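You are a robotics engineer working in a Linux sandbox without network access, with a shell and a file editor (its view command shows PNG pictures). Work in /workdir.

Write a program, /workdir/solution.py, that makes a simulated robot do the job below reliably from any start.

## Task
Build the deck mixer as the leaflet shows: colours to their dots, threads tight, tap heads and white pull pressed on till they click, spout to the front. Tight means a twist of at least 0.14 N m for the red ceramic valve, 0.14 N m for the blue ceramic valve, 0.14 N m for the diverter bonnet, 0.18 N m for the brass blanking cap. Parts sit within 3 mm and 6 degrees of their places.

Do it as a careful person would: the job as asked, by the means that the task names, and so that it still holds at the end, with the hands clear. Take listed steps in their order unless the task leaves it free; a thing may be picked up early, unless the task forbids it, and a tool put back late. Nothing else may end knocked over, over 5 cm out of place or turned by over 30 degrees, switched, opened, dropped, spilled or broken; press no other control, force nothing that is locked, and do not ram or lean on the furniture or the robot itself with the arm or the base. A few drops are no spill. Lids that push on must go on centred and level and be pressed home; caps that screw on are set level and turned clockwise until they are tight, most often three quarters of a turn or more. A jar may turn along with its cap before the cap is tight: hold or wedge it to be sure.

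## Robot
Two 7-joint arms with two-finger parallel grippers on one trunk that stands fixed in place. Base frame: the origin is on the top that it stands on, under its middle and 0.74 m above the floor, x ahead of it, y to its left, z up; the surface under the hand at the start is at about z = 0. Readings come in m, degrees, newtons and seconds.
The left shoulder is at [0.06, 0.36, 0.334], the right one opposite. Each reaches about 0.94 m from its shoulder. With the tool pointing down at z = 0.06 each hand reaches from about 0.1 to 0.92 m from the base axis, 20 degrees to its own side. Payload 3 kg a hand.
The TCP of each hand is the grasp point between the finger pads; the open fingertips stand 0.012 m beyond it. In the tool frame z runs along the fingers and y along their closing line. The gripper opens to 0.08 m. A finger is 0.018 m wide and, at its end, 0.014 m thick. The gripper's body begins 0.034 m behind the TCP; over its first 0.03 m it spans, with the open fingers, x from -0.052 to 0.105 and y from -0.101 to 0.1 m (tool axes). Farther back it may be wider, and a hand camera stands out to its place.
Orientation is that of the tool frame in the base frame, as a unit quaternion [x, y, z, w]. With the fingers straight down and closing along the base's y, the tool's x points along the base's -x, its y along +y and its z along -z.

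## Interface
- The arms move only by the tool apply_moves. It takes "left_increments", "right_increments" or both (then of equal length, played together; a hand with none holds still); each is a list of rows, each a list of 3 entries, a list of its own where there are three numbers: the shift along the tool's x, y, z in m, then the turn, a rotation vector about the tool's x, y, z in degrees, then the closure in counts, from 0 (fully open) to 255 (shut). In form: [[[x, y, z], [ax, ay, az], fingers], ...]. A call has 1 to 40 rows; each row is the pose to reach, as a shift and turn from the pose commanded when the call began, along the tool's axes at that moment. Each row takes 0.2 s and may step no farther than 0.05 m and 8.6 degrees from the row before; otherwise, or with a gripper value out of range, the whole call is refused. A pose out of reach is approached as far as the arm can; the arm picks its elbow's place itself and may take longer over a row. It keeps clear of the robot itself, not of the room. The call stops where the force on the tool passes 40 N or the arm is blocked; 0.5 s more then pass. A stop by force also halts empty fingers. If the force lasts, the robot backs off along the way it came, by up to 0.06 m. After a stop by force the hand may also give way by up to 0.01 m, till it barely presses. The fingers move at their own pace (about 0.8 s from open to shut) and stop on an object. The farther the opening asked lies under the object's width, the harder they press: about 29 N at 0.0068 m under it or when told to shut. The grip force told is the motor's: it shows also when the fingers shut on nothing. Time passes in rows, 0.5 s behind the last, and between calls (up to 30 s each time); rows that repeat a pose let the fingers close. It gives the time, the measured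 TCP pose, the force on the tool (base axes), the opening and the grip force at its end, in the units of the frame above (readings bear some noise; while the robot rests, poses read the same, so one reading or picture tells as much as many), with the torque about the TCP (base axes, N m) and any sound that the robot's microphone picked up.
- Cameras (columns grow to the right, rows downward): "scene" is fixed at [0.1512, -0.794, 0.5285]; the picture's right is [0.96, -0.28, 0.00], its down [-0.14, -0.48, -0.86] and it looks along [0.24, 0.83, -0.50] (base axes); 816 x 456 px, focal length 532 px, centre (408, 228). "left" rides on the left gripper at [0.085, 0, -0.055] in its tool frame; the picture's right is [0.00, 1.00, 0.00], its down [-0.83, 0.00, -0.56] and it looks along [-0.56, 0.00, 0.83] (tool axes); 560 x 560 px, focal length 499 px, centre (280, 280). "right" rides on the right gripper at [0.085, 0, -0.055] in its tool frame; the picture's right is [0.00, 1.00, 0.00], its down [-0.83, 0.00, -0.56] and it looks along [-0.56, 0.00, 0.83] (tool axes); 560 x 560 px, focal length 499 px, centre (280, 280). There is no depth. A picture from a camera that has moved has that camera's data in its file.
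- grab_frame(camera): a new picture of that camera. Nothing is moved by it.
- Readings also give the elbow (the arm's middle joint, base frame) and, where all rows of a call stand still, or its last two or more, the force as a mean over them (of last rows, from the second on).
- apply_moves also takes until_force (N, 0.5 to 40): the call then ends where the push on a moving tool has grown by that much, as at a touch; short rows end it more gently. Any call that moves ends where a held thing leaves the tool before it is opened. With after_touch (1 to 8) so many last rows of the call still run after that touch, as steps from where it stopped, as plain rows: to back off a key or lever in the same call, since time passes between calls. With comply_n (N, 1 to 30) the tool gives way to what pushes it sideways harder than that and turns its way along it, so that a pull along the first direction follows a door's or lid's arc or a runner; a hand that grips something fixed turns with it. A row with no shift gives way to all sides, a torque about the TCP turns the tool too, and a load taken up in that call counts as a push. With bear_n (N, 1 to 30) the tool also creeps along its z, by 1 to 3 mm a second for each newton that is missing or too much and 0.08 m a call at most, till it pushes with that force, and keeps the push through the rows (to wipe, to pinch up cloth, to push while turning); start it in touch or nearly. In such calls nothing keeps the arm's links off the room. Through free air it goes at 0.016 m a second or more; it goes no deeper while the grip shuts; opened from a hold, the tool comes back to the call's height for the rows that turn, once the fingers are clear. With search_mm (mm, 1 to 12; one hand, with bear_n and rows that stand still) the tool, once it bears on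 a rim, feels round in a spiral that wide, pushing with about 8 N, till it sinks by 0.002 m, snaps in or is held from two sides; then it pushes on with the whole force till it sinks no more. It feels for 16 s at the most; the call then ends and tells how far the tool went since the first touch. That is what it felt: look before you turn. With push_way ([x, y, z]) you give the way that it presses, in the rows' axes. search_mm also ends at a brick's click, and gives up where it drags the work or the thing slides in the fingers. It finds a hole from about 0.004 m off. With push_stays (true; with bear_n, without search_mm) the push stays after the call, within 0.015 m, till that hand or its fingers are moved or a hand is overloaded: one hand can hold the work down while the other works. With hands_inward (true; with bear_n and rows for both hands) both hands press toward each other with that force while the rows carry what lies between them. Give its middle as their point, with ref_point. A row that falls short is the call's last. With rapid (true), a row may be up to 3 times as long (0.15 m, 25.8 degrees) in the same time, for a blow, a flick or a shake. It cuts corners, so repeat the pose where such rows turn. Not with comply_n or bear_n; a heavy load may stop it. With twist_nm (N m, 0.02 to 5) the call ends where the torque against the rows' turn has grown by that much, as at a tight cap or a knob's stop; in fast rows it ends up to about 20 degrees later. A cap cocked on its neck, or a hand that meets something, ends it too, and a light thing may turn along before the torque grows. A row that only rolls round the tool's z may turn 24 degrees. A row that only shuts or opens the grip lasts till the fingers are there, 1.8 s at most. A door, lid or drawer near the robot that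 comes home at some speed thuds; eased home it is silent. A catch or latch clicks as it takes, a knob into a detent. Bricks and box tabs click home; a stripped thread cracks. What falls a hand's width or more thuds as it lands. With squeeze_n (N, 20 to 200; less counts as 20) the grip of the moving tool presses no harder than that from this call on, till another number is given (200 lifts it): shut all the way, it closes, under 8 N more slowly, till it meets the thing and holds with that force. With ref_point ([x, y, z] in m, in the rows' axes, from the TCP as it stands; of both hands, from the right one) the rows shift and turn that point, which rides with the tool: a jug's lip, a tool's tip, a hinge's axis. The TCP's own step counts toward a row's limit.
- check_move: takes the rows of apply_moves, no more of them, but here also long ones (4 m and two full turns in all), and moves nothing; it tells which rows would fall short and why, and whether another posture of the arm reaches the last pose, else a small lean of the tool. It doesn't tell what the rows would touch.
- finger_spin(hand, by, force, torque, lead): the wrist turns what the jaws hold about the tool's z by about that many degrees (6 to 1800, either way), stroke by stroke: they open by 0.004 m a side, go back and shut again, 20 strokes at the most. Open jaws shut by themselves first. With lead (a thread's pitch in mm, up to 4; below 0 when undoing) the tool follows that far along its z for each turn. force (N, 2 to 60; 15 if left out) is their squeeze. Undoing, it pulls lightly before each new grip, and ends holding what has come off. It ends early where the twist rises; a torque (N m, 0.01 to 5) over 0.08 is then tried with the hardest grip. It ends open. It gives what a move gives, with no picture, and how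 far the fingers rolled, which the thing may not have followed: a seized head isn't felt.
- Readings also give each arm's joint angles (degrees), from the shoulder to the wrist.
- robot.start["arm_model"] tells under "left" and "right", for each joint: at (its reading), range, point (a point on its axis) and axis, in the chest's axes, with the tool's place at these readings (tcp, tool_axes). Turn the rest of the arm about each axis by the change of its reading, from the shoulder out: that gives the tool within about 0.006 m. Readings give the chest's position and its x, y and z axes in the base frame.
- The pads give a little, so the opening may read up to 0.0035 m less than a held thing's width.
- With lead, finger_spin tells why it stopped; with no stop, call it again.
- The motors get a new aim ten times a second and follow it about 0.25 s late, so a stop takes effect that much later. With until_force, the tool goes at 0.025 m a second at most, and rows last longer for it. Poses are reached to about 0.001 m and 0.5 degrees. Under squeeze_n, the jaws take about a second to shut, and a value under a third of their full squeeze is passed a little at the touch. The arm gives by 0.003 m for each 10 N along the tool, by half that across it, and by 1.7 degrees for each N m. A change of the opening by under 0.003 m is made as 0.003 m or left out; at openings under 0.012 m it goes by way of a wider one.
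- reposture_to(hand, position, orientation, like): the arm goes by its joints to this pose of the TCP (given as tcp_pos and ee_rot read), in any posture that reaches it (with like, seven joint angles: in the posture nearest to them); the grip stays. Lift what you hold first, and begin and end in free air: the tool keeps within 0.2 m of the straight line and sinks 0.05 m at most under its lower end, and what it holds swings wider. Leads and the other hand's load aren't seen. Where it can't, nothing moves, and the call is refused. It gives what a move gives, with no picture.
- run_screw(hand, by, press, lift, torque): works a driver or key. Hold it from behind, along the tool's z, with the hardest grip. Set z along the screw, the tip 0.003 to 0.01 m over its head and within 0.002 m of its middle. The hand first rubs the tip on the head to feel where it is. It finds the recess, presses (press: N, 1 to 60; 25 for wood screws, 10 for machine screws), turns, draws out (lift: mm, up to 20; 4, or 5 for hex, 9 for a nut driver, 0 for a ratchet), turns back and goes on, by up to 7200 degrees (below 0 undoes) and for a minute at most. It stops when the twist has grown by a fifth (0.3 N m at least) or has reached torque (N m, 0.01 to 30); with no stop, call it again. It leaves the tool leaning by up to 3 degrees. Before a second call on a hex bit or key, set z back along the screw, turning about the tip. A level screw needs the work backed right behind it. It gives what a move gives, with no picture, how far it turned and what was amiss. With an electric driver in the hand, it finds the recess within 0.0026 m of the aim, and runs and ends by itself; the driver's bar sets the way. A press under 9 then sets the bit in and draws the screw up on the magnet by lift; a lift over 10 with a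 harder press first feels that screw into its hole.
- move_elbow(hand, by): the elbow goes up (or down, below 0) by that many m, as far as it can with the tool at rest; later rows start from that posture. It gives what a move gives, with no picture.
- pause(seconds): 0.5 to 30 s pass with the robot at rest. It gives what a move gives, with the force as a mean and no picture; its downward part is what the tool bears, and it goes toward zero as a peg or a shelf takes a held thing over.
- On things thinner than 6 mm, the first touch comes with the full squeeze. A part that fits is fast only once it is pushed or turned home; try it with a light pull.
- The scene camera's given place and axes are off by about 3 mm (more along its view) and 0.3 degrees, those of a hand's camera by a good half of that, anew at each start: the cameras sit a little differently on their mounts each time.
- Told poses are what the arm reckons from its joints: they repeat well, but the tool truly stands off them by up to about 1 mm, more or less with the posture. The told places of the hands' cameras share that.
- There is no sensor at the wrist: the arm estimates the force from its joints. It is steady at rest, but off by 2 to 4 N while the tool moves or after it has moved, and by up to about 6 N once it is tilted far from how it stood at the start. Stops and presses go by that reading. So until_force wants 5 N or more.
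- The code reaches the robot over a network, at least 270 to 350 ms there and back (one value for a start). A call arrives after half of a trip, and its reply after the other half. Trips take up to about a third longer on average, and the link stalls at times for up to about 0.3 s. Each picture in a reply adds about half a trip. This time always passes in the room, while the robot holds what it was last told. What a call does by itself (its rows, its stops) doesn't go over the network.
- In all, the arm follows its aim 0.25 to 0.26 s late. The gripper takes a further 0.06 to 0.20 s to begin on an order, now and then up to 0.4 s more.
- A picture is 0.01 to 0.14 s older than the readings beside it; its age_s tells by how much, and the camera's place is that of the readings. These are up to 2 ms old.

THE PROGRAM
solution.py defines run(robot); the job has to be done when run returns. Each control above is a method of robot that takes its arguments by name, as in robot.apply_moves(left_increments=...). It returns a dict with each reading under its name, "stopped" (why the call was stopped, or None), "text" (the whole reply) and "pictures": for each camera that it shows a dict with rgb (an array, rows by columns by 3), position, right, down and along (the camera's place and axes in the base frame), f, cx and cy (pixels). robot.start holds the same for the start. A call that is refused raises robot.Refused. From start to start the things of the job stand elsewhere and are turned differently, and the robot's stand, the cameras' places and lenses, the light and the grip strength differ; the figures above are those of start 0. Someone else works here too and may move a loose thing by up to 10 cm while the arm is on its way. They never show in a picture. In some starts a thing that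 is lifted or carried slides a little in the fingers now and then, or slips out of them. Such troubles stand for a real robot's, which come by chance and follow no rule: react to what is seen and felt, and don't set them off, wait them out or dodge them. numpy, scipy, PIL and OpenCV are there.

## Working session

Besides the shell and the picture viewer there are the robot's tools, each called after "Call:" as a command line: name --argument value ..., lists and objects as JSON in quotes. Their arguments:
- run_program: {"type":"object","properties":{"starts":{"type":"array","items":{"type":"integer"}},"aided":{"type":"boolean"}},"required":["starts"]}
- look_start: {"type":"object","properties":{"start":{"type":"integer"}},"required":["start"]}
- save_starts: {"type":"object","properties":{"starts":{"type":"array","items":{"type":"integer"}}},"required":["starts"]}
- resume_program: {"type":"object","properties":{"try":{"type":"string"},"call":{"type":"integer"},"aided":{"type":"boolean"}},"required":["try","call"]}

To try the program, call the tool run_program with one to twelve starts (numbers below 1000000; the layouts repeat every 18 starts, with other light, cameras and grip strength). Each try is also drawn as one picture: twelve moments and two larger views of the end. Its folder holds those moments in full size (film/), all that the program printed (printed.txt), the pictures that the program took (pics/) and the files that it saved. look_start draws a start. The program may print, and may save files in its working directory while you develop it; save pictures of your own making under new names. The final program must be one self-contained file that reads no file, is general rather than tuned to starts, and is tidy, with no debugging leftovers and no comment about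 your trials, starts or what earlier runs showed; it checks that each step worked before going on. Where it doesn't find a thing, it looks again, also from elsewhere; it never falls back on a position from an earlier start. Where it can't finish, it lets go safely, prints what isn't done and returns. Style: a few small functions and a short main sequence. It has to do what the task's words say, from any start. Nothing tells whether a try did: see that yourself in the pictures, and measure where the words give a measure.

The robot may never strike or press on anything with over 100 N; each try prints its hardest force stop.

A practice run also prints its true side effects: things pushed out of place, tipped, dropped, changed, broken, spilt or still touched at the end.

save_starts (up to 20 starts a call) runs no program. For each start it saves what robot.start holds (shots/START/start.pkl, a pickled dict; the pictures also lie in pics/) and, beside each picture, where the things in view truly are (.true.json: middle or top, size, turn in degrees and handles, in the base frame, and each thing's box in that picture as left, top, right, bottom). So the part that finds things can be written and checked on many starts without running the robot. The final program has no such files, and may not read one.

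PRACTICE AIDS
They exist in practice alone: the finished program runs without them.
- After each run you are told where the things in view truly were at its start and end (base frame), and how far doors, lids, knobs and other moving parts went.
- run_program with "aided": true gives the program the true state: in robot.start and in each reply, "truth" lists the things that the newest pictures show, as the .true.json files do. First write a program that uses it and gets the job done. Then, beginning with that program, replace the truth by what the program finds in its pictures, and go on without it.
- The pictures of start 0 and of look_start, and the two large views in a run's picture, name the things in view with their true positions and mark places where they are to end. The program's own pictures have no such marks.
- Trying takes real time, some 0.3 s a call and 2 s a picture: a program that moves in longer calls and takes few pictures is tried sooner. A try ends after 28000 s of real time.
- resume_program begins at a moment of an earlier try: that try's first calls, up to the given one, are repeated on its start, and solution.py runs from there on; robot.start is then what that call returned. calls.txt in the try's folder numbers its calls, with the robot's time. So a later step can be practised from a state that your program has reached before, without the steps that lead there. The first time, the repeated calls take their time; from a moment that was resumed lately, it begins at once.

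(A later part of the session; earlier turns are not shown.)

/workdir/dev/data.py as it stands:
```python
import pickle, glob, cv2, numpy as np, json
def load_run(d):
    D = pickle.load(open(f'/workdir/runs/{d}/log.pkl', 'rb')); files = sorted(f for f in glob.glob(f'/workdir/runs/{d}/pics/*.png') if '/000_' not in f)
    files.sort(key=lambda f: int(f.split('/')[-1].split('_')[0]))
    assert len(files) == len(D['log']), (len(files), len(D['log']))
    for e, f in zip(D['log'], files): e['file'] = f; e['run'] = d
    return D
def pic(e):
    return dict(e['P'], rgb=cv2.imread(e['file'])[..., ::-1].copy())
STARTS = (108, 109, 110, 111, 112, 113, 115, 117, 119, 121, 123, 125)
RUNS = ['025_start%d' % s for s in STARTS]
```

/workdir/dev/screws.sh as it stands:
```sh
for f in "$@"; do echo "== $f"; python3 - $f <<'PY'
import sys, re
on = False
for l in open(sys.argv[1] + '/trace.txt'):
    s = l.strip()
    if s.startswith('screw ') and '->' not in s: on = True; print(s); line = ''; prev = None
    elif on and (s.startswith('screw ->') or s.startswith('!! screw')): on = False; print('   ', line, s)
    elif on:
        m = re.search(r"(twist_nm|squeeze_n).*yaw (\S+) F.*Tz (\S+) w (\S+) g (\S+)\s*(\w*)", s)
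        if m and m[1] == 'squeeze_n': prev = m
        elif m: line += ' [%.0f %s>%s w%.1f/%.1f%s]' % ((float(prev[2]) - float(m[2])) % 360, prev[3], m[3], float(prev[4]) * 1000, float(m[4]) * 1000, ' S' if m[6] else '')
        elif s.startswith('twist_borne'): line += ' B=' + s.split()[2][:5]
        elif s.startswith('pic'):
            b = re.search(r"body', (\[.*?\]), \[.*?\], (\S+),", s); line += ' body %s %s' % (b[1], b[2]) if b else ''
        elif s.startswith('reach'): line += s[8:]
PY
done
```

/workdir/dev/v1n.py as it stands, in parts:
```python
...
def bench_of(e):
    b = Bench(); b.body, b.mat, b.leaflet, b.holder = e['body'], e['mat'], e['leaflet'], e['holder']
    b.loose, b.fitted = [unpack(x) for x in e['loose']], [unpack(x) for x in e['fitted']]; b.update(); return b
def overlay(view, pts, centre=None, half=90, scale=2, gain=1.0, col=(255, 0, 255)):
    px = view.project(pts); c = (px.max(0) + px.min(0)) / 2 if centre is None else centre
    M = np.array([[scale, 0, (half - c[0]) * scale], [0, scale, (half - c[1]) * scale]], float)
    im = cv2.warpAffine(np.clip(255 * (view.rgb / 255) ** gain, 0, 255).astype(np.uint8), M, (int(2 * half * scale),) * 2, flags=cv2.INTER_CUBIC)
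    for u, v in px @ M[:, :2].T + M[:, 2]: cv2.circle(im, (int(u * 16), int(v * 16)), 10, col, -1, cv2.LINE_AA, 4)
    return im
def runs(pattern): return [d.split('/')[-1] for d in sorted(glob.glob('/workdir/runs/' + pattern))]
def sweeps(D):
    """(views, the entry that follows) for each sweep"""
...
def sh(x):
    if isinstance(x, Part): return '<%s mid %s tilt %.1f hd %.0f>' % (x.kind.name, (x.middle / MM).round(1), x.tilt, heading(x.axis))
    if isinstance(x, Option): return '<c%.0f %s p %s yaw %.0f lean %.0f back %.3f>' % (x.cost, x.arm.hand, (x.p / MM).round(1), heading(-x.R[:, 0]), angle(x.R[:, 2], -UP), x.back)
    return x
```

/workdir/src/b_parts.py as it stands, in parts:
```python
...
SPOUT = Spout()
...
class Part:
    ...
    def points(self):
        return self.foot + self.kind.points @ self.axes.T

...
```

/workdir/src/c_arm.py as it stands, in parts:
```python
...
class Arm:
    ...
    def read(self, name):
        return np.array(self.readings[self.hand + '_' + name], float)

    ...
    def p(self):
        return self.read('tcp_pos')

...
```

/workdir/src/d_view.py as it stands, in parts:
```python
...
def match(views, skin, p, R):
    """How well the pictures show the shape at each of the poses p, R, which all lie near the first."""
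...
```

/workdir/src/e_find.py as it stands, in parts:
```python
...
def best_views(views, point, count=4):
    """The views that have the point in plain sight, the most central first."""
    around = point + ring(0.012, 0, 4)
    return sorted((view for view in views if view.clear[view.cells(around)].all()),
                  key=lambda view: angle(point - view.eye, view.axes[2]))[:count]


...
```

```bash
cd /workdir; sh dev/screws.sh runs/036_start185 runs/036_start188 runs/036_start184 runs/036_start182 | cut -c1-1200
```

```text
== runs/036_start185
screw red ceramic valve@(0, 100) t337
     <c2 right p [300.5 105.7  69.5] yaw 84 lean 0> [ 54.  15.   8. 132.  -3.  32. -19.] cpu 4.1 [120 -0.05>-0.09 w28.1/26.6] [120 -0.13>-0.09 w26.6/26.6] [120 -0.08>0.02 w26.6/26.6] [120 -0.04>0.0 w26.6/26.6] [120 -0.12>-0.08 w26.6/26.6] [121 -0.03>-0.07 w26.6/26.6] [120 -0.1>0.08 w26.6/26.6] B=0.014 [120 0.0>-0.05 w27.7/26.6] [119 0.03>-0.05 w26.6/26.6] [10 0.07>0.05 w26.6/27.0 S] B=0.538 [1 -0.06>0.12 w26.6/27.0 S] B=0.608 screw -> right cpu 4.6
screw blue ceramic valve@(0, -100) t671
     <c2 left p [300.1 -94.9  69. ] yaw 42 lean 0> [ 70.  14.  -7. 135.   4.  32. 102.] cpu 3.3 [120 -0.03>-0.04 w30.4/30.4] [120 0.03>0.04 w30.4/30.4] [120 -0.07>0.03 w30.4/30.4] [120 0.08>0.13 w30.4/30.4] [120 -0.09>-0.01 w30.4/30.4] [121 0.01>-0.11 w30.4/30.4] [120 -0.01>-0.11 w30.4/30.4] [120 -0.11>0.0 w30.4/30.4] [107 -0.1>-0.26 w30.4/30.4 S] B=0.2 [5 -0.11>-0.14 w30.0/30.4 S] B=0.294 screw -> left cpu 3.8
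screw diverter bonnet@(42, 36) t932
     <c4 right p [342.5  41.3  64.6] yaw 102 lean 0> [ 40.  12.  14. 139.  -6.  29. -43.] cpu 3.5 [120 0.08>0.07 w34.6/34.6] [120 -0.05>-0.03 w34.6/34.6] [120 -0.1>-0.15 w34.6/34.6] [120 -0.14>0.03 w34.6/34.6] B=0.046 [120 -0.16>-0.03 w35.3/35.3] [120 -0.03>-0.05 w35.3/35.3] [121 -0.09>0.05 w35.3/35.3] [120 -0.17>-0.07 w35.3/35.3] [106 0.0>-0.01 w35.3/34.6 S] B=0.206 [13 -0.13>-0.2 w35.3/34.6 S] B=0.318 screw -> right cpu 4.2
screw brass blanking cap@(42, -36) t1136
     <c4 left p [341.2 -30.   67. ] yaw 24 lean 0> [ 59.  10.  -4. 141.   1.  29.  77.] cpu 3.9 [120 0.03>-0.03 w33.4/33.4] [120 0.04>-0.13 w33.4/33.4] [120 -0.03>-0.1 w33.4/33.4] [120 -0.03>-0.06 w33.4/33.4] [120 -0.04>-0.14 w33.4/33.4] [120 -0.14>-0.08 w33.4/33.4] [120 -0.17>-0.05 w33.4/33.4] [120 -0.09>0.0 w33.1/33.1] [120 0.02>0.18 w33.4/33.4] [18 -0.09>-0.11 w33.4/32.7 S] B=0.118 [14 0.08>-0.11 w33.1/33.1 S] B=0.252 [2 0.09>-0.06 w32.7/32.7 S] B=0.468 screw -> left cpu 4.7
== runs/036_start188
screw red ceramic valve@(0, 100) t243
     <c2 left p [299.9   5.4  69.7] yaw 42 lean 0> [ 59.   3.  -3. 151.   1.  26.  97.] cpu 3.9 [120 -0.05>-0.05 w28.9/26.6] [119 -0.15>-0.1 w26.6/26.6] [120 0.07>-0.1 w26.6/26.6] [120 -0.11>0.02 w26.6/26.6] [120 -0.07>-0.14 w26.6/26.6] [120 -0.12>0.12 w26.6/26.6] B=0.048 [120 -0.09>-0.07 w28.1/26.6] [120 0.0>0.02 w26.6/26.6] [120 0.11>-0.19 w26.6/26.6] [12 -0.1>0.03 w26.4/26.6 S] B=0.562 [0 0.11>0.3 w26.4/26.6 S] B=0.426 screw -> left cpu 4.3
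screw blue ceramic valve@(0, -100) t465
     <c3 left p [ 299.5 -194.7   69.7] yaw 30 lean 0> [ 75.  26.  -9. 115.   6.  39.  93.] cpu 4.3 [120 -0.1>0.01 w26.6/26.6] [120 -0.16>-0.11 w26.6/26.6] [120 0.02>0.02 w26.6/26.6] [120 -0.15>0.0 w26.6/26.6] [120 0.06>0.01 w26.6/26.6] [120 0.04>-0.12 w26.6/26.6] [121 0.13>-0.06 w26.6/26.6] [120 -0.17>0.06 w26.6/26.6] B=0.116 [109 -0.1>-0.2 w26.4/26.4 S] B=0.168 [14 -0.21>0.05 w27.7/27.2 S] B=0.624 [1 -0.01>0.08 w26.8/27.2 S] B=0.342 screw -> left cpu 4.8
screw diverter bonnet@(42, 36) t808
     <c4 right p [342.  -58.4  65. ] yaw 102 lean 0> [ 46.   2.   1. 154.  -0.  24. -55.] cpu 3.7 [120 -0.1>-0.23 w34.6/34.6] [120 -0.21>-0.05 w34.6/34.6] [120 -0.21>-0.12 w34.6/34.6] [35 -0.24>-0.13 w34.6/34.6 S] B=-0.05 [84 -0.03>-0.02 w35.2/35.2] [120 -0.01>-0.29 w35.2/35.2] [44 -0.33>0.01 w35.0/35.0 S] B=0.048 [75 -0.14>-0.18 w35.3/35.3] [25 -0.28>-0.21 w35.5/35.5 S] B=0.038 [95 -0.14>-0.01 w35.3/35.3] [120 -0.11>-0.09 w35.3/35.3] [94 -0.13>-0.09 w35.3/35.5 S] B=0.19 [36 -0.05>-0.07 w35.5/35.5 S] B=0.22 screw -> right cpu 4.5
screw brass blanking cap@(42, -36) t1071
     <c4 left p [ 340.7 -130.1   66.8] yaw 24 lean 0> [ 67.  21.  -7. 124.   4.  35.  82.] cpu 3.8 [120 -0.04>0.08 w33.3/33.3] [18 -0.2>-0.03 w33.1/33.1 S] B=0.012 [103 -0.04>-0.05 w33.3/33.3] [120 -0.06>-0.01 w33.4/33.4] [120 -0.12>-0.05 w33.4/33.4] [120 0.09>0.0 w33.4/33.3] [120 -0.07>-0.23 w33.4/33.4] [120 -0.07>0.03 w33.3/33.3] [120 0.04>0.1 w33.3/33.3] [120 0.05>0.03 w33.3/33.3] [15 -0.05>-0.14 w33.3/32.7 S] B=0.26 [9 -0.14>-0.1 w33.1/32.7 S] B=0.24 screw -> left cpu 4.6
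== runs/036_start184
screw red ceramic valve@(0, 100) t414
     <c2 right p [249.9  55.   70.2] yaw 84 lean 0> [ 57.   6.   8. 146.  -2.  27. -17.] cpu 4.1 [120 0.04>0.04 w29.8/29.8] [120 0.05>0.08 w29.8/29.8] [120 0.08>-0.11 w29.8/29.8] [120 0.03>0.13 w29.8/29.8] [120 0.12>0.12 w29.6/29.6] [120 0.05>-0.07 w29.6/29.6] [120 -0.04>0.01 w29.6/29.6] [120 0.06>0.13 w29.6/29.5] [106 -0.01>-0.08 w29.5/29.3 S] B=0.21 [2 0.1>0.1 w27.7/28.1 S] B=0.594 screw -> right cpu 4.5
screw blue ceramic valve@(0, -100) t757
     <c3 left p [ 248.5 -145.    69.2] yaw 30 lean 0> [ 72.  17.  -3. 130.   2.  33.  98.] cpu 4.0 [120 0.21>-0.01 w29.1/29.1] [120 0.11>0.24 w29.1/29.1] [120 0.1>0.07 w28.9/28.9] [120 0.06>0.02 w28.9/28.9] [120 0.0>0.0 w28.9/28.9] [61 -0.12>0.12 w28.7/28.7 S] B=-0.04 [119 0.19>0.13 w26.6/26.6] [120 0.1>0.06 w26.4/26.4] [120 0.16>0.07 w26.4/26.4] [47 0.17>0.38 w26.4/26.8 S] B=0.758 [1 0.07>0.08 w26.6/27.0 S] B=0.756 screw -> left cpu 4.5
screw diverter bonnet@(42, 36) t1098
     <c4 right p [291.8  -9.4  64.5] yaw 102 lean 0> [ 33.   3.  23. 153.  -3.  24. -44.] cpu 3.8 [120 0.07>0.16 w35.2/35.2] [120 -0.01>0.05 w35.2/35.2] [120 0.09>0.09 w35.2/35.2] [120 0.07>0.07 w35.0/34.8] [120 0.08>0.08 w34.8/34.8] [120 0.06>0.1 w34.6/34.6] [120 0.12>0.06 w34.6/34.6] [120 0.02>0.16 w34.6/34.6] [119 0.09>0.32 w34.6/34.6] B=0.338 [11 0.2>0.06 w35.2/35.0 S] B=0.438 screw -> right cpu 4.5
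screw brass blanking cap@(42, -36) t1322
     <c4 left p [291.7 -81.7  66.4] yaw 24 lean 0> [ 68.  12.  -6. 138.   2.  30.  85.] cpu 3.9 [120 0.17>0.09 w32.9/32.9] [120 0.03>0.09 w33.1/33.1] [121 0.0>0.18 w33.1/33.1] B=0.166 [120 0.02>0.06 w33.1/33.1] [120 0.08>0.11 w33.1/33.1] [120 -0.02>0.17 w33.1/33.1] B=-0.05 [120 0.05>0.06 w33.4/33.4] [120 0.08>0.03 w33.3/33.3] [119 0.16>0.27 w33.4/32.9] [7 0.06>-0.19 w32.9/32.9 S] B=0.168 [9 0.06>0.0 w33.1/32.9 S] B=0.182 [6 0.04>-0.08 w32.9/32.9 S] B=0.306 [6 0.03>0.1 w33.1/32.9 S] B=0.448 screw -> left cpu 4.8
== runs/036_start182
screw red ceramic valve@(0, 100) t311
     <c2 left p [295.    7.   69.3] yaw 42 lean 0> [ 42.   2.  14. 152.  -2.  26.  99.] cpu 3.8 [120 0.03>0.11 w29.6/29.6] [120 -0.08>0.01 w29.6/29.6] [120 -0.18>-0.09 w29.6/29.3] [120 0.03>-0.04 w29.6/29.6] [119 -0.16>-0.04 w29.6/29.3] [120 -0.05>0.0 w29.3/29.3] [120 0.02>-0.11 w29.3/29.3] [120 -0.11>0.03 w28.9/28.9] [114 -0.02>-0.15 w28.9/28.9 S] B=0.382 [1 0.0>-0.14 w28.9/29.3 S] B=0.342 screw -> left cpu 4.2
screw blue ceramic valve@(0, -100) t775
     <c2 left p [ 297.6 -191.8   69.6] yaw 36 lean 0> [ 78.  26. -12. 116.   8.  39.  97.] cpu 4.0 [120 -0.25>-0.16 w27.0/26.6] [120 -0.14>-0.02 w26.6/26.6] [120 -0.06>-0.06 w26.6/26.6] [120 -0.06>-0.03 w26.6/26.6] [120 -0.07>-0.24 w26.6/26.6] [120 -0.05>-0.04 w26.6/26.6] [120 -0.03>-0.07 w26.6/26.6] [120 -0.02>-0.12 w26.6/26.6] [120 -0.04>0.19 w26.6/26.6] B=0.29 [8 -0.22>0.4 w27.7/26.6 S] B=0.646 screw -> left cpu 4.4
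screw diverter bonnet@(42, 36) t1105
     <c62 left p [337.6 -54.8  64.9] yaw 48 lean 0> [ 67.  13. -10. 138.   5.  30. 100.] cpu 3.8 [60 -0.01>-0.04 w35.7/35.7] [60 -0.04>-0.25 w35.7/35.7] [60 -0.04>-0.21 w35.7/35.7] [60 -0.14>-0.11 w35.7/35.7] [60 -0.1>-0.09 w35.7/35.7] [60 -0.06>-0.11 w35.7/35.3] [60 -0.17>-0.16 w35.3/35.3] [60 -0.04>-0.1 w35.3/35.3] [60 0.02>-0.17 w35.3/35.3] [60 -0.09>-0.15 w35.3/35.3] [60 -0.11>-0.11 w35.3/35.3] [60 -0.12>-0.04 w35.3/35.3] [60 -0.02>-0.16 w35.3/35.3] [60 -0.12>-0.04 w35.3/35.3] [60 -0.17>-0.07 w35.3/35.3] [60 -0.12>-0.07 w35.3/35.3] [60 -0.08>-0.06 w35.3/35.3] [59 -0.07>-0.13 w35.3/35.0] [17 -0.15>-0.03 w35.0/34.6 S] B=0.384 [0 -0.08>0.01 w34.6/34.6 S] B=0.408 screw -> left cpu 4.6
screw brass blanking cap@(42, -36) t1475
     <c4 left p [ 338.8 -126.8   66.5] yaw 24 lean 0> [ 65.  20.  -4. 125.   2.  34.  82.] cpu 4.1 [120 0.04>-0.1 w32.7/32.7] [120 -0.13>-0.13 w32.7/32.7] [120 -0.05>-0.07 w32.7/32.7] [120 -0.13>0.01 w32.7/32.7] [120 -0.11>0.03 w33.1/33.1] [120 -0.08>-0.05 w33.1/33.1] [120 -0.2>-0.08 w33.1/33.1] [121 -0.07>0.04 w33.1/32.7] [120 0.03>-0.03 w32.7/32.7] [11 -0.04>-0.11 w32.7/32.7 S] B=0.258 [10 -0.14>-0.09 w33.1/33.1 S] B=0.19 [2 -0.23>-0.16 w32.7/32.7 S] B=0.326 screw -> left cpu 4.9
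```

```bash
cd /workdir; python3 - <<'E'
import re, glob
for f in sorted(glob.glob('runs/03[256]_*/trace.txt')):
    L = [l.strip() for l in open(f)]
    for i, l in enumerate(L):
        if l.startswith('on_site') and 'swivel spout' in l and '->' not in l:
            out = []; j = i + 1
            while L[j].startswith(('relocate_body', 'colour_share', 'met')):
                m = re.match(r'colour_share -> (\S+) met (\S+)', L[j])
                if m: out.append('%.2f+%.2f' % (float(m[1]), float(m[2])))
                j += 1
            print(f[5:17], out, L[j][:100] if L[j].startswith('on_site') else 'none')
E
cat dev/v1n.py
```

```text
032_start142 ['0.69+0.83', '0.69+0.83', '0.69+0.71', '0.68+0.73'] on_site -> <swivel spout foot [ 0.   0.3 37.9] mid [-1.8  0.3 73.9] tilt 2.9 hd -6> cpu 2.4
032_start142 ['0.88+0.77', '0.90+0.78', '0.86+0.77', '0.89+0.76'] on_site -> <swivel spout foot [ 0.  -0.2 37.8] mid [-1.8 -0.5 73.7] tilt 3.0 hd 1> cpu 3.4
032_start145 ['0.77+0.75', '0.76+0.76', '0.78+0.75', '0.74+0.40'] on_site -> <swivel spout foot [-0.4 -0.  38.1] mid [-2.2 -0.2 74.1] tilt 2.9 hd 1> cpu 3.7
032_start147 ['0.74+0.74', '0.74+0.66', '0.74+0.74', '0.82+0.41'] on_site -> <swivel spout foot [-0.1  0.2 38.7] mid [-2.   0.  74.7] tilt 3.0 hd -1> cpu 2.6
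032_start148 ['0.88+0.70', '0.87+0.69', '0.88+0.70', '0.87+0.62'] on_site -> <swivel spout foot [ 0.4 -0.1 36.4] mid [-2.  -0.1 72.3] tilt 3.8 hd -2> cpu 3.8
032_start149 ['0.84+0.74', '0.79+0.66', '0.87+0.73', '0.86+0.42'] on_site -> <swivel spout foot [ 0.3  0.1 37.7] mid [-1.7 -0.1 73.6] tilt 3.2 hd 1> cpu 3.9
032_start150 ['0.77+0.85', '0.82+0.82', '0.78+0.81', '0.78+0.82'] on_site -> <swivel spout foot [ 0.4  0.  37. ] mid [-1.5 -0.1 72.9] tilt 3.1 hd 1> cpu 3.7
032_start153 ['0.75+0.78', '0.76+0.78', '0.77+0.83', '0.76+0.68'] on_site -> <swivel spout foot [ 2.4 -0.6 34.7] mid [-0.6 -0.6 70.6] tilt 4.8 hd -1> cpu 2.5
032_start156 ['0.84+0.79', '0.83+0.74', '0.83+0.77', '0.84+0.76'] on_site -> <swivel spout foot [ 0.2 -0.4 37.9] mid [-2.   0.4 73.8] tilt 3.6 hd -1> cpu 3.7
032_start168 ['0.78+0.78', '0.76+0.66', '0.77+0.74', '0.78+0.64'] on_site -> <swivel spout foot [ 0.   0.  37.7] mid [-2.  -0.2 73.6] tilt 3.2 hd -2> cpu 3.8
035_start132 ['0.71+0.39', '0.61+0.48', '0.71+0.36', '0.71+0.34'] none
035_start132 ['0.75+0.35', '0.81+0.44', '0.75+0.33', '0.76+0.34'] on_site -> <swivel spout foot [ 0.   2.5 35.2] mid [-2.   2.1 71.1] tilt 3.2 hd 14> cpu 1.5
035_start132 ['0.74+0.38', '0.61+0.46', '0.75+0.37', '0.75+0.36'] none
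035_start132 ['0.74+0.35', '0.77+0.41', '0.74+0.36', '0.76+0.34'] none
035_start132 ['0.72+0.34', '0.77+0.39', '0.73+0.33', '0.73+0.33'] none
035_start132 ['0.76+0.34', '0.76+0.41', '0.74+0.33', '0.75+0.33'] none
035_start132 ['0.76+0.34', '0.74+0.42', '0.75+0.33', '0.76+0.34'] none
035_start132 ['0.73+0.40', '0.78+0.40', '0.71+0.33', '0.71+0.34'] none
035_start136 ['0.80+0.34', '0.81+0.35', '0.80+0.32', '0.80+0.32'] none
035_start136 ['0.83+0.35', '0.83+0.38', '0.78+0.33', '0.78+0.31'] none
035_start136 ['0.80+0.35', '0.83+0.36', '0.79+0.34', '0.78+0.35'] none
035_start136 ['0.82+0.32', '0.81+0.38', '0.82+0.32', '0.80+0.33'] none
035_start136 ['0.79+0.35', '0.83+0.37', '0.79+0.32', '0.79+0.32'] none
035_start136 ['0.80+0.34', '0.83+0.36', '0.80+0.33', '0.80+0.34'] none
035_start136 ['0.77+0.35', '0.81+0.35', '0.77+0.34', '0.78+0.34'] none
035_start136 ['0.78+0.33', '0.81+0.35', '0.78+0.32', '0.78+0.32'] none
035_start141 ['0.81+0.32', '0.82+0.35', '0.81+0.33', '0.82+0.33'] none
035_start141 ['0.81+0.33', '0.83+0.38', '0.81+0.32', '0.80+0.30'] none
035_start141 ['0.81+0.31', '0.83+0.37', '0.82+0.31', '0.81+0.32'] none
035_start141 ['0.78+0.31', '0.80+0.37', '0.77+0.32', '0.78+0.32'] none
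035_start141 ['0.83+0.33', '0.81+0.37', '0.82+0.34', '0.80+0.32'] none
035_start141 ['0.81+0.33', '0.81+0.36', '0.80+0.32', '0.78+0.32'] none
035_start141 ['0.81+0.34', '0.71+0.44', '0.83+0.30', '0.82+0.31'] none
035_start141 ['0.83+0.32', '0.86+0.37', '0.84+0.30', '0.81+0.29'] none
035_start142 ['0.81+0.32', '0.77+0.48', '0.83+0.31', '0.81+0.32'] none
035_start142 ['0.83+0.32', '0.74+0.47', '0.84+0.31', '0.83+0.31'] none
035_start142 ['0.85+0.32', '0.80+0.48', '0.85+0.32', '0.85+0.32'] on_site -> <swivel spout foot [-13.4  -0.1  40.3] mid [-0.3 -3.4 73.7] tilt 22.0 hd -14> cpu 1.6
035_start142 ['0.83+0.32', '0.74+0.48', '0.83+0.32', '0.84+0.31'] none
035_start142 ['0.85+0.31', '0.74+0.48', '0.85+0.31', '0.86+0.30'] none
035_start142 ['0.78+0.30', '0.76+0.48', '0.80+0.30', '0.79+0.30'] none
035_start142 ['0.83+0.33', '0.72+0.48', '0.84+0.31', '0.83+0.33'] none
036_start180 ['0.85+0.75', '0.86+0.68', '0.85+0.73', '0.87+0.64'] on_site -> <swivel spout foot [ 0.4 -0.4 37.7] mid [-1.8 -0.  73.6] tilt 3.6 hd 1> cpu 3.6
036_start181 ['0.76+0.74', '0.77+0.73', '0.76+0.72', '0.78+0.39'] on_site -> <swivel spout foot [ 0.3  0.3 37.9] mid [-1.9 -0.2 73.8] tilt 3.6 hd 1> cpu 3.6
036_start182 ['0.82+0.73', '0.79+0.63', '0.84+0.70', '0.80+0.35'] on_site -> <swivel spout foot [ 0.2 -0.3 38.3] mid [-2.1  0.1 74.2] tilt 3.8 hd 1> cpu 3.4
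036_start183 ['0.71+0.79', '0.71+0.79', '0.74+0.79', '0.72+0.80'] on_site -> <swivel spout foot [-0.2  0.4 39.1] mid [-2.3 -0.2 75. ] tilt 3.4 hd -2> cpu 2.3
036_start184 ['0.83+0.75', '0.80+0.63', '0.83+0.73', '0.86+0.73'] on_site -> <swivel spout foot [ 0.5  0.1 37.5] mid [-1.8 -0.4 73.4] tilt 3.8 hd 0> cpu 3.2
036_start185 ['0.81+0.82', '0.68+0.63', '0.79+0.81', '0.80+0.82'] on_site -> <swivel spout foot [ 0.3 -0.1 37.8] mid [-1.8  0.1 73.7] tilt 3.4 hd 0> cpu 3.5
036_start186 ['0.82+0.79', '0.76+0.68', '0.80+0.74', '0.84+0.73'] on_site -> <swivel spout foot [ 1.1 -0.6 36.2] mid [-1.2 -0.5 72.1] tilt 3.7 hd 1> cpu 3.1
036_start187 ['0.84+0.79', '0.80+0.63', '0.85+0.78', '0.84+0.79'] on_site -> <swivel spout foot [ 0.1  0.2 37.9] mid [-1.8 -0.3 73.9] tilt 3.2 hd 1> cpu 3.6
036_start188 ['0.81+0.76', '0.80+0.76', '0.81+0.74', '0.80+0.66'] on_site -> <swivel spout foot [ 0.1  0.7 37.5] mid [-1.9  0.3 73.5] tilt 3.3 hd 1> cpu 3.5
036_start192 ['0.84+0.76', '0.79+0.60', '0.86+0.76', '0.85+0.74'] on_site -> <swivel spout foot [ 0.  -0.3 38.5] mid [-1.8 -0.5 74.4] tilt 3.0 hd 2> cpu 3.3
036_start196 ['0.71+0.71', '0.72+0.73', '0.74+0.70', '0.85+0.47'] on_site -> <swivel spout foot [ 0.4 -0.2 38.1] mid [-1.7 -0.1 74. ] tilt 3.3 hd -5> cpu 2.5
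036_start197 ['0.82+0.74', '0.76+0.61', '0.81+0.74', '0.81+0.65'] on_site -> <swivel spout foot [ 0.5  0.2 37.6] mid [-1.7  0.2 73.6] tilt 3.5 hd -2> cpu 3.4
"""loader for logs written by dev/trace.py"""
import sys, glob, time; sys.path.insert(0, '/workdir/dev')
text = ''.join(open('/workdir/src/' + f + '.py').read() for f in 'a_geom b_parts c_arm d_view e_find f_plan g_work'.split())
exec(text.replace('#LOOKS\n', open('/workdir/dev/looks.txt').read()))
exec(open('/workdir/dev/truth.py').read().split('def make_arms')[0])
from data import load_run, pic; import vis
np.set_printoptions(precision=2, suppress=True, linewidth=200)
def unpack(x): return x and Part(kind_of(x[0]), x[1], x[2])
class A:
    def __init__(s, e, cal=None): s.p, s.R, s.opening, s.camera_shift, s.mat_tone, s.held = e['p'], e['R'], e['opening'], (cal or e)['shift'], (cal or e)['mat_tone'], unpack(e['held'])
def view_of(e, cal=None): return View(pic(e), A(e, cal))
def bench_of(e):
    b = Bench(); b.body, b.mat, b.leaflet, b.holder = e['body'], e['mat'], e['leaflet'], e['holder']
    b.loose, b.fitted = [unpack(x) for x in e['loose']], [unpack(x) for x in e['fitted']]; b.update(); return b
def overlay(view, pts, centre=None, half=90, scale=2, gain=1.0, col=(255, 0, 255)):
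    px = view.project(pts); c = (px.max(0) + px.min(0)) / 2 if centre is None else centre
    M = np.array([[scale, 0, (half - c[0]) * scale], [0, scale, (half - c[1]) * scale]], float)
    im = cv2.warpAffine(np.clip(255 * (view.rgb / 255) ** gain, 0, 255).astype(np.uint8), M, (int(2 * half * scale),) * 2, flags=cv2.INTER_CUBIC)
    for u, v in px @ M[:, :2].T + M[:, 2]: cv2.circle(im, (int(u * 16), int(v * 16)), 10, col, -1, cv2.LINE_AA, 4)
    return im
def runs(pattern): return [d.split('/')[-1] for d in sorted(glob.glob('/workdir/runs/' + pattern))]
def sweeps(D):
    """(views, the entry that follows) for each sweep"""
    log, i = D['log'], 0
    while i < len(log):
        if 'sweep' in log[i]['tag'] and i + 16 <= len(log) and all('sweep' in e['tag'] for e in log[i:i + 16]):
            cal = {h: next((e for e in log[i + 16:] if e['hand'] == h and e['mat_tone'] is not None), None) for h in ('left', 'right')}
            yield i, [view_of(e, cal[e['hand']]) for e in log[i:i + 16]]
            i += 16
        else: i += 1
class NoRobot:
    class Refused(Exception): pass
def world(D, i):
    """bench with arms as at log entry i (planning only)"""
    e = D['log'][i]; b = bench_of(e); readings = {'arm_model': D['model'], 'chest position': D['chest']}
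    b.arms = [Arm(NoRobot(), h, readings, b) for h in ('left', 'right')]
    for a in b.arms:
        q = e['q'][a.hand]; p, R = a.chain.pose(q)
        readings.update({a.hand + '_joint angles': q, a.hand + '_tcp_pos': p[0], a.hand + '_ee_rot': Rotation.from_matrix(R[0]).as_quat(), a.hand + '_width': 0.08})
        if a.hand == e['hand']:
            readings.update({a.hand + '_tcp_pos': e['p'], a.hand + '_ee_rot': Rotation.from_matrix(e['R']).as_quat(), a.hand + '_width': e['opening']}); a.held = unpack(e['held'])
    return b, next(a for a in b.arms if a.hand == e['hand'])
def sh(x):
    if isinstance(x, Part): return '<%s mid %s tilt %.1f hd %.0f>' % (x.kind.name, (x.middle / MM).round(1), x.tilt, heading(x.axis))
    if isinstance(x, Option): return '<c%.0f %s p %s yaw %.0f lean %.0f back %.3f>' % (x.cost, x.arm.hand, (x.p / MM).round(1), heading(-x.R[:, 0]), angle(x.R[:, 2], -UP), x.back)
    return x
```

```bash
cd /workdir; ls runs/035_start132/pics | sed -n '1,6p;40,50p'; for s in 136 141 142; do echo == $s; grep -vE '^\s+met' runs/035_start$s/trace.txt | grep -E "swivel spout foot|TROUBLE|reach ->" | cut -c1-200 | sed -n 1,22p; done; cat runs/035_start136/printed.txt
```

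```text
000_left.json
000_left.png
000_right.json
000_right.png
000_scene.json
000_scene.png
062_right.png
065_right.json
065_right.png
068_right.json
068_right.png
092_right.json
092_right.png
095_right.json
095_right.png
098_right.json
098_right.png
== 136
       <swivel spout foot [ 440.7 -400.4    6.6] mid [ 438.6 -400.4   42.6] tilt 3.3 hd -0>
      take <swivel spout foot [ 440.7 -400.4    6.6] mid [ 438.6 -400.4   42.6] tilt 3.3 hd -0> {'left': 1.0, 'right': 69.688} t65
        reach -> <c70 right p [ 430.4 -400.4   97.2] yaw -0 lean 3> [ -7. -11.   0. 164.   1.  24.  -7.] cpu 0.2
        seen_closely -> <swivel spout foot [ 440.7 -399.6    6.6] mid [ 438.6 -399.6   42.6] tilt 3.3 hd -0> cpu 0.3
        check_grip right <swivel spout foot [-4.9 -0.9 91.2] mid [-4.9 -0.7 55.2] tilt 179.8 hd -180> t120
    !! fetch TROUBLE it slipped out of the fingers
  !! place TROUBLE it slipped out of the fingers
    reach -> <c18 left p [299.1 -94.8 132. ] yaw -180 lean 0> [  32.    7.   30.  134.   -5.   40. -114.] cpu 0.2
       <swivel spout foot [ 436.9 -449.9   16. ] mid [ 408.2 -471.8   16. ] tilt 90.0 hd -53>
      take <swivel spout foot [ 436.9 -449.9   16. ] mid [ 408.2 -471.8   16. ] tilt 90.0 hd -53> {'left': 1.0, 'right': 68.6948} t215
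        reach -> None cpu 0.1
        reach -> None cpu 0.1
      !! take TROUBLE no arm has a clear way to the swivel spout
    !! fetch TROUBLE no arm has a clear way to the swivel spout
  !! place TROUBLE no arm has a clear way to the swivel spout
    reach -> <c18 left p [298.9 -95.1 132. ] yaw 180 lean 0> [  60.    6.    3.  134.   -0.   40. -117.] cpu 0.2
       <swivel spout foot [ 440.4 -445.4   17.5] mid [ 413.5 -469.2   15.6] tilt 93.0 hd -48>
      take <swivel spout foot [ 440.4 -445.4   17.5] mid [ 413.5 -469.2   15.6] tilt 93.0 hd -48> {'left': 1.0, 'right': 58.3445} t331
        reach -> None cpu 0.1
        reach -> None cpu 0.1
      !! take TROUBLE no arm has a clear way to the swivel spout
    !! fetch TROUBLE no arm has a clear way to the swivel spout
== 141
       <swivel spout foot [ 429.7 -408.4    6.6] mid [ 427.6 -408.4   42.6] tilt 3.3 hd 1>
      take <swivel spout foot [ 429.7 -408.4    6.6] mid [ 427.6 -408.4   42.6] tilt 3.3 hd 1> {'left': 1.0, 'right': 97.7235} t71
        reach -> <c98 right p [ 419.4 -408.6   97.2] yaw 1 lean 3> [  3. -13. -12. 166.  -5.  24.  -6.] cpu 0.2
        seen_closely -> <swivel spout foot [ 430.  -408.1    6.6] mid [ 427.9 -408.1   42.6] tilt 3.3 hd 1> cpu 0.3
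        check_grip right <swivel spout foot [-4.1  0.2 92.2] mid [-4.4  0.1 56.2] tilt 179.5 hd -180> t128
    !! fetch TROUBLE it slipped out of the fingers
  !! place TROUBLE it slipped out of the fingers
    reach -> <c18 left p [ 286.7 -104.   132. ] yaw -180 lean 0> [  31.    8.   33.  133.   -6.   41. -111.] cpu 0.2
       <swivel spout foot [ 424.8 -463.7   16.1] mid [ 392.6 -479.8   16. ] tilt 90.2 hd -63>
      take <swivel spout foot [ 424.8 -463.7   16.1] mid [ 392.6 -479.8   16. ] tilt 90.2 hd -63> {'left': 1.0, 'right': 91.4011} t229
        reach -> None cpu 0.1
        reach -> None cpu 0.1
      !! take TROUBLE no arm has a clear way to the swivel spout
    !! fetch TROUBLE no arm has a clear way to the swivel spout
  !! place TROUBLE no arm has a clear way to the swivel spout
    reach -> <c18 left p [ 286.7 -104.2  132. ] yaw -180 lean 0> [  65.    6.   -1.  133.    0.   41. -116.] cpu 0.2
       <swivel spout foot [ 422.5 -444.7   19.5] mid [ 396.5 -469.6   18.5] tilt 91.7 hd -46>
      take <swivel spout foot [ 422.5 -444.7   19.5] mid [ 396.5 -469.6   18.5] tilt 91.7 hd -46> {'left': 1.0, 'right': 82.9963} t350
        reach -> None cpu 0.1
        reach -> None cpu 0.1
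      !! take TROUBLE no arm has a clear way to the swivel spout
    !! fetch TROUBLE no arm has a clear way to the swivel spout
== 142
       <swivel spout foot [ 442.4 -499.5    6.6] mid [ 440.3 -499.4   42.6] tilt 3.3 hd -0>
      take <swivel spout foot [ 442.4 -499.5    6.6] mid [ 440.3 -499.4   42.6] tilt 3.3 hd -0> {'left': 1.0, 'right': 300} t69
        reach -> <c300 right p [ 432.2 -499.4   97.2] yaw -0 lean 3> [-15.  -8.  -6. 159.  -0.  25. -20.] cpu 0.3
        seen_closely -> <swivel spout foot [ 442.7 -499.6    6.6] mid [ 440.7 -499.7   42.6] tilt 3.3 hd 1> cpu 0.3
        check_grip right <swivel spout foot [-4.4  0.  90.8] mid [-4.6 -0.1 54.8] tilt 179.6 hd 180> t125
    !! fetch TROUBLE it slipped out of the fingers
  !! place TROUBLE it slipped out of the fingers
    reach -> <c18 left p [ 300.4 -194.5  132. ] yaw -180 lean 0> [  34.   23.   34.  114.  -17.   48. -102.] cpu 0.3
       <swivel spout foot [ 494.9 -492.6   19. ] mid [ 469.9 -518.1   23.1] tilt 83.5 hd -44>
      take <swivel spout foot [ 494.9 -492.6   19. ] mid [ 469.9 -518.1   23.1] tilt 83.5 hd -44> {'left': 1.0, 'right': 263.615} t224
        reach -> None cpu 0.1
        reach -> None cpu 0.1
      !! take TROUBLE no arm has a clear way to the swivel spout
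    !! fetch TROUBLE no arm has a clear way to the swivel spout
  !! place TROUBLE no arm has a clear way to the swivel spout
    reach -> <c18 left p [ 301.4 -195.2  132. ] yaw 180 lean 0> [  60.   20.    7.  114.   -3.   46. -112.] cpu 0.2
       <swivel spout foot [ 495.9 -490.5   22.4] mid [ 470.3 -515.8   21.9] tilt 90.7 hd -45>
      take <swivel spout foot [ 495.9 -490.5   22.4] mid [ 470.3 -515.8   21.9] tilt 90.7 hd -45> {'left': 1.0, 'right': 239.8317} t343
        reach -> None cpu 0.1
        reach -> None cpu 0.1
      !! take TROUBLE no arm has a clear way to the swivel spout
    !! fetch TROUBLE no arm has a clear way to the swivel spout
swivel spout: it slipped out of the fingers
swivel spout: no arm has a clear way to the swivel spout
swivel spout: no arm has a clear way to the swivel spout
swivel spout: no arm has a clear way to the swivel spout
swivel spout: no arm has a clear way to the swivel spout
swivel spout: no arm has a clear way to the swivel spout
swivel spout: no arm has a clear way to the swivel spout
swivel spout: no arm has a clear way to the swivel spout
swivel spout: no arm has a clear way to the swivel spout
Not done: swivel spout
```

```bash
cd /workdir; cat dev/margins.py | head -40; python3 dev/margins.py runs/036* 2>&1 | tail -30; cat > dev/s1.py <<'E'
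exec(open('/workdir/dev/v1n.py').read())
rows = []
for r in runs('035_*'):
    D = load_run(r); row = []
    for n, (i, views) in enumerate(sweeps(D)):
        if n not in (1, 2) or i + 16 >= len(D['log']): continue
        b = bench_of(D['log'][i + 16])
        sp = [p for p in b.loose if p.kind is SPOUT]
        if not sp: continue
        sp = sp[0]
        print(r, i, sh(sp), [(t['centre'], t['yaw'], t['tilt']) for e in D['log'][i:i+16] for t in e['truth'] or [] if 'spout' in t['name']][:1])
        for v in best_views(views, sp.middle)[:2]:
            row.append(overlay(v, sp.points[::3], half=130, scale=1.2))
    while len(row) < 4: row.append(np.zeros_like(row[0]))
    rows.append(np.hstack(row))
cv2.imwrite('/workdir/pics/spout_a.png', np.vstack(rows)[..., ::-1])
E
python3 dev/s1.py
```

```text
import sys, re, collections, numpy as np
S = collections.defaultdict(list)
for run in sys.argv[1:]:
    mets, shares, tag = [], [], run[-3:]
    for l in open(run + '/trace.txt'):
        s = l.strip()
        if s.startswith('carry_out') and '->' not in s: kind = ' '.join(s.split('@')[0].split()[2:])
        if s.startswith('met '): mets.append(float(s[4:]))
        if s.startswith('colour_share'): shares.append((float(s.split()[2]), float(s.split()[4])))
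        for f in ('seen_closely', 'in_fingers'):
            if s.startswith(f):
                S[f, kind].append((max(mets or [0]), tag, 'None' in s)); mets = []
        if s.startswith('relocate_body'): S['body', kind].append((float(re.search(r'met (\S+)', s)[1]), tag, 'False' in s))
        if s.startswith('on_site ') and '->' not in s: shares = []
        if s.startswith('on_site ->'): S['on_site', kind].append((max(a + b for a, b in shares), tag, False)); shares = []
        elif shares and not s.startswith('colour_share'): S['on_site', kind].append((max(a + b for a, b in shares), tag, True)); shares = []
for key in sorted(S, key=lambda k: k[0]):
    yes = sorted(x[:2] for x in S[key] if not x[2]); no = sorted((x[:2] for x in S[key] if x[2]), reverse=True)
    print('%-13s %-21s n=%3d med %.2f low %s' % (*key, len(yes), np.median([x[0] for x in yes] or [0]), ' '.join('%.2f(%s)' % x for x in yes[:3])), '| no:' * bool(no), ' '.join('%.2f(%s)' % x for x in no[:4]))
in_fingers    diverter bonnet       n= 26 med 0.48 low 0.44(184) 0.44(192) 0.45(184)  
in_fingers    brass blanking cap    n= 24 med 0.52 low 0.48(183) 0.49(183) 0.49(184)  
in_fingers    chrome shroud         n= 56 med 0.74 low 0.63(181) 0.65(196) 0.66(181)  
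in_fingers    red tap head          n= 25 med 0.64 low 0.59(187) 0.60(187) 0.60(192)  
in_fingers    blue tap head         n= 32 med 0.62 low 0.55(184) 0.57(188) 0.58(184)  
in_fingers    white diverter pull   n= 24 med 0.76 low 0.64(188) 0.67(182) 0.67(187)  
on_site       black seat seal       n= 24 med 1.66 low 1.53(183) 1.56(183) 1.59(187) | no: 0.75(183) 0.72(183)
on_site       red ceramic valve     n= 24 med 1.59 low 1.51(196) 1.53(183) 1.53(187) | no: 0.45(192) 0.34(192)
on_site       blue ceramic valve    n= 24 med 1.60 low 1.48(192) 1.49(183) 1.50(187) | no: 0.68(182) 0.56(182) 0.46(186) 0.41(186)
on_site       diverter piston       n= 12 med 1.51 low 1.41(187) 1.44(196) 1.46(180)  
on_site       green check valve     n= 12 med 1.49 low 1.37(183) 1.43(197) 1.46(192)  
on_site       diverter bonnet       n= 24 med 1.48 low 1.34(197) 1.38(182) 1.43(185)  
on_site       brass blanking cap    n= 24 med 1.42 low 1.39(185) 1.39(188) 1.39(181) | no: 0.54(182) 0.48(182)
on_site       chrome shroud         n= 24 med 1.54 low 1.42(187) 1.46(196) 1.47(192) | no: 0.46(180) 0.42(180) 0.38(186) 0.38(186)
on_site       red tap head          n= 24 med 1.47 low 1.38(187) 1.40(187) 1.41(181) | no: 0.28(181) 0.27(181)
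on_site       blue tap head         n= 24 med 1.52 low 1.46(188) 1.49(184) 1.49(182) | no: 0.43(183) 0.36(186) 0.36(183) 0.35(186)
on_site       white diverter pull   n= 24 med 1.74 low 1.66(192) 1.68(180) 1.70(186) | no: 0.16(192) 0.12(192)
on_site       swivel spout          n= 12 med 1.58 low 1.45(196) 1.50(181) 1.53(183)  
seen_closely  black seat seal       n= 28 med 0.75 low 0.67(186) 0.68(197) 0.69(196) | no: 0.79(183) 0.09(183)
seen_closely  red ceramic valve     n= 25 med 0.72 low 0.60(184) 0.60(185) 0.60(187)  
seen_closely  blue ceramic valve    n= 33 med 0.71 low 0.58(182) 0.61(192) 0.62(181)  
seen_closely  diverter piston       n= 14 med 0.70 low 0.64(197) 0.65(197) 0.67(183)  
seen_closely  green check valve     n= 14 med 0.74 low 0.65(184) 0.69(197) 0.72(185)  
seen_closely  diverter bonnet       n= 14 med 0.52 low 0.46(192) 0.46(196) 0.47(197)  
seen_closely  brass blanking cap    n= 12 med 0.60 low 0.54(184) 0.57(187) 0.57(192) | no: 0.10(182) 0.10(182)
seen_closely  chrome shroud         n= 32 med 0.67 low 0.56(186) 0.59(181) 0.59(187) | no: 0.08(180) 0.08(180)
seen_closely  red tap head          n= 12 med 0.69 low 0.60(187) 0.64(192) 0.67(196) | no: 0.06(181) 0.06(181)
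seen_closely  blue tap head         n= 25 med 0.65 low 0.62(192) 0.62(196) 0.63(184)  
seen_closely  white diverter pull   n= 12 med 0.76 low 0.66(188) 0.71(197) 0.72(180) | no: 0.02(192) 0.02(192)
seen_closely  swivel spout          n= 12 med 0.57 low 0.54(181) 0.54(182) 0.54(196)  
035_start132 22 <swivel spout mid [ 339.8 -247.8   21.6] tilt 93.2 hd 131> [([0.287, -0.255, 0.02], 129.0, 94)]
035_start132 51 <swivel spout mid [ 366.  -359.2   15.7] tilt 92.8 hd 118> [([0.311, -0.357, 0.014], 118.0, 94)]
035_start136 22 <swivel spout mid [ 408.2 -471.8   16. ] tilt 90.0 hd -143> [([0.359, -0.456, 0.016], 81.0, 95)]
035_start136 41 <swivel spout mid [ 413.5 -469.2   15.6] tilt 93.0 hd -139> [([0.359, -0.456, 0.016], 81.0, 95)]
035_start141 22 <swivel spout mid [ 392.6 -479.8   16. ] tilt 90.2 hd -153> [([0.345, -0.456, 0.018], 82.0, 96)]
035_start141 41 <swivel spout mid [ 396.5 -469.6   18.5] tilt 91.7 hd -136> [([0.345, -0.456, 0.018], 82.0, 96)]
035_start142 22 <swivel spout mid [ 469.9 -518.1   23.1] tilt 83.5 hd -134> [([0.417, -0.505, 0.02], 46.0, 94)]
035_start142 41 <swivel spout mid [ 470.3 -515.8   21.9] tilt 90.7 hd -135> [([0.417, -0.505, 0.02], 46.0, 94)]
```

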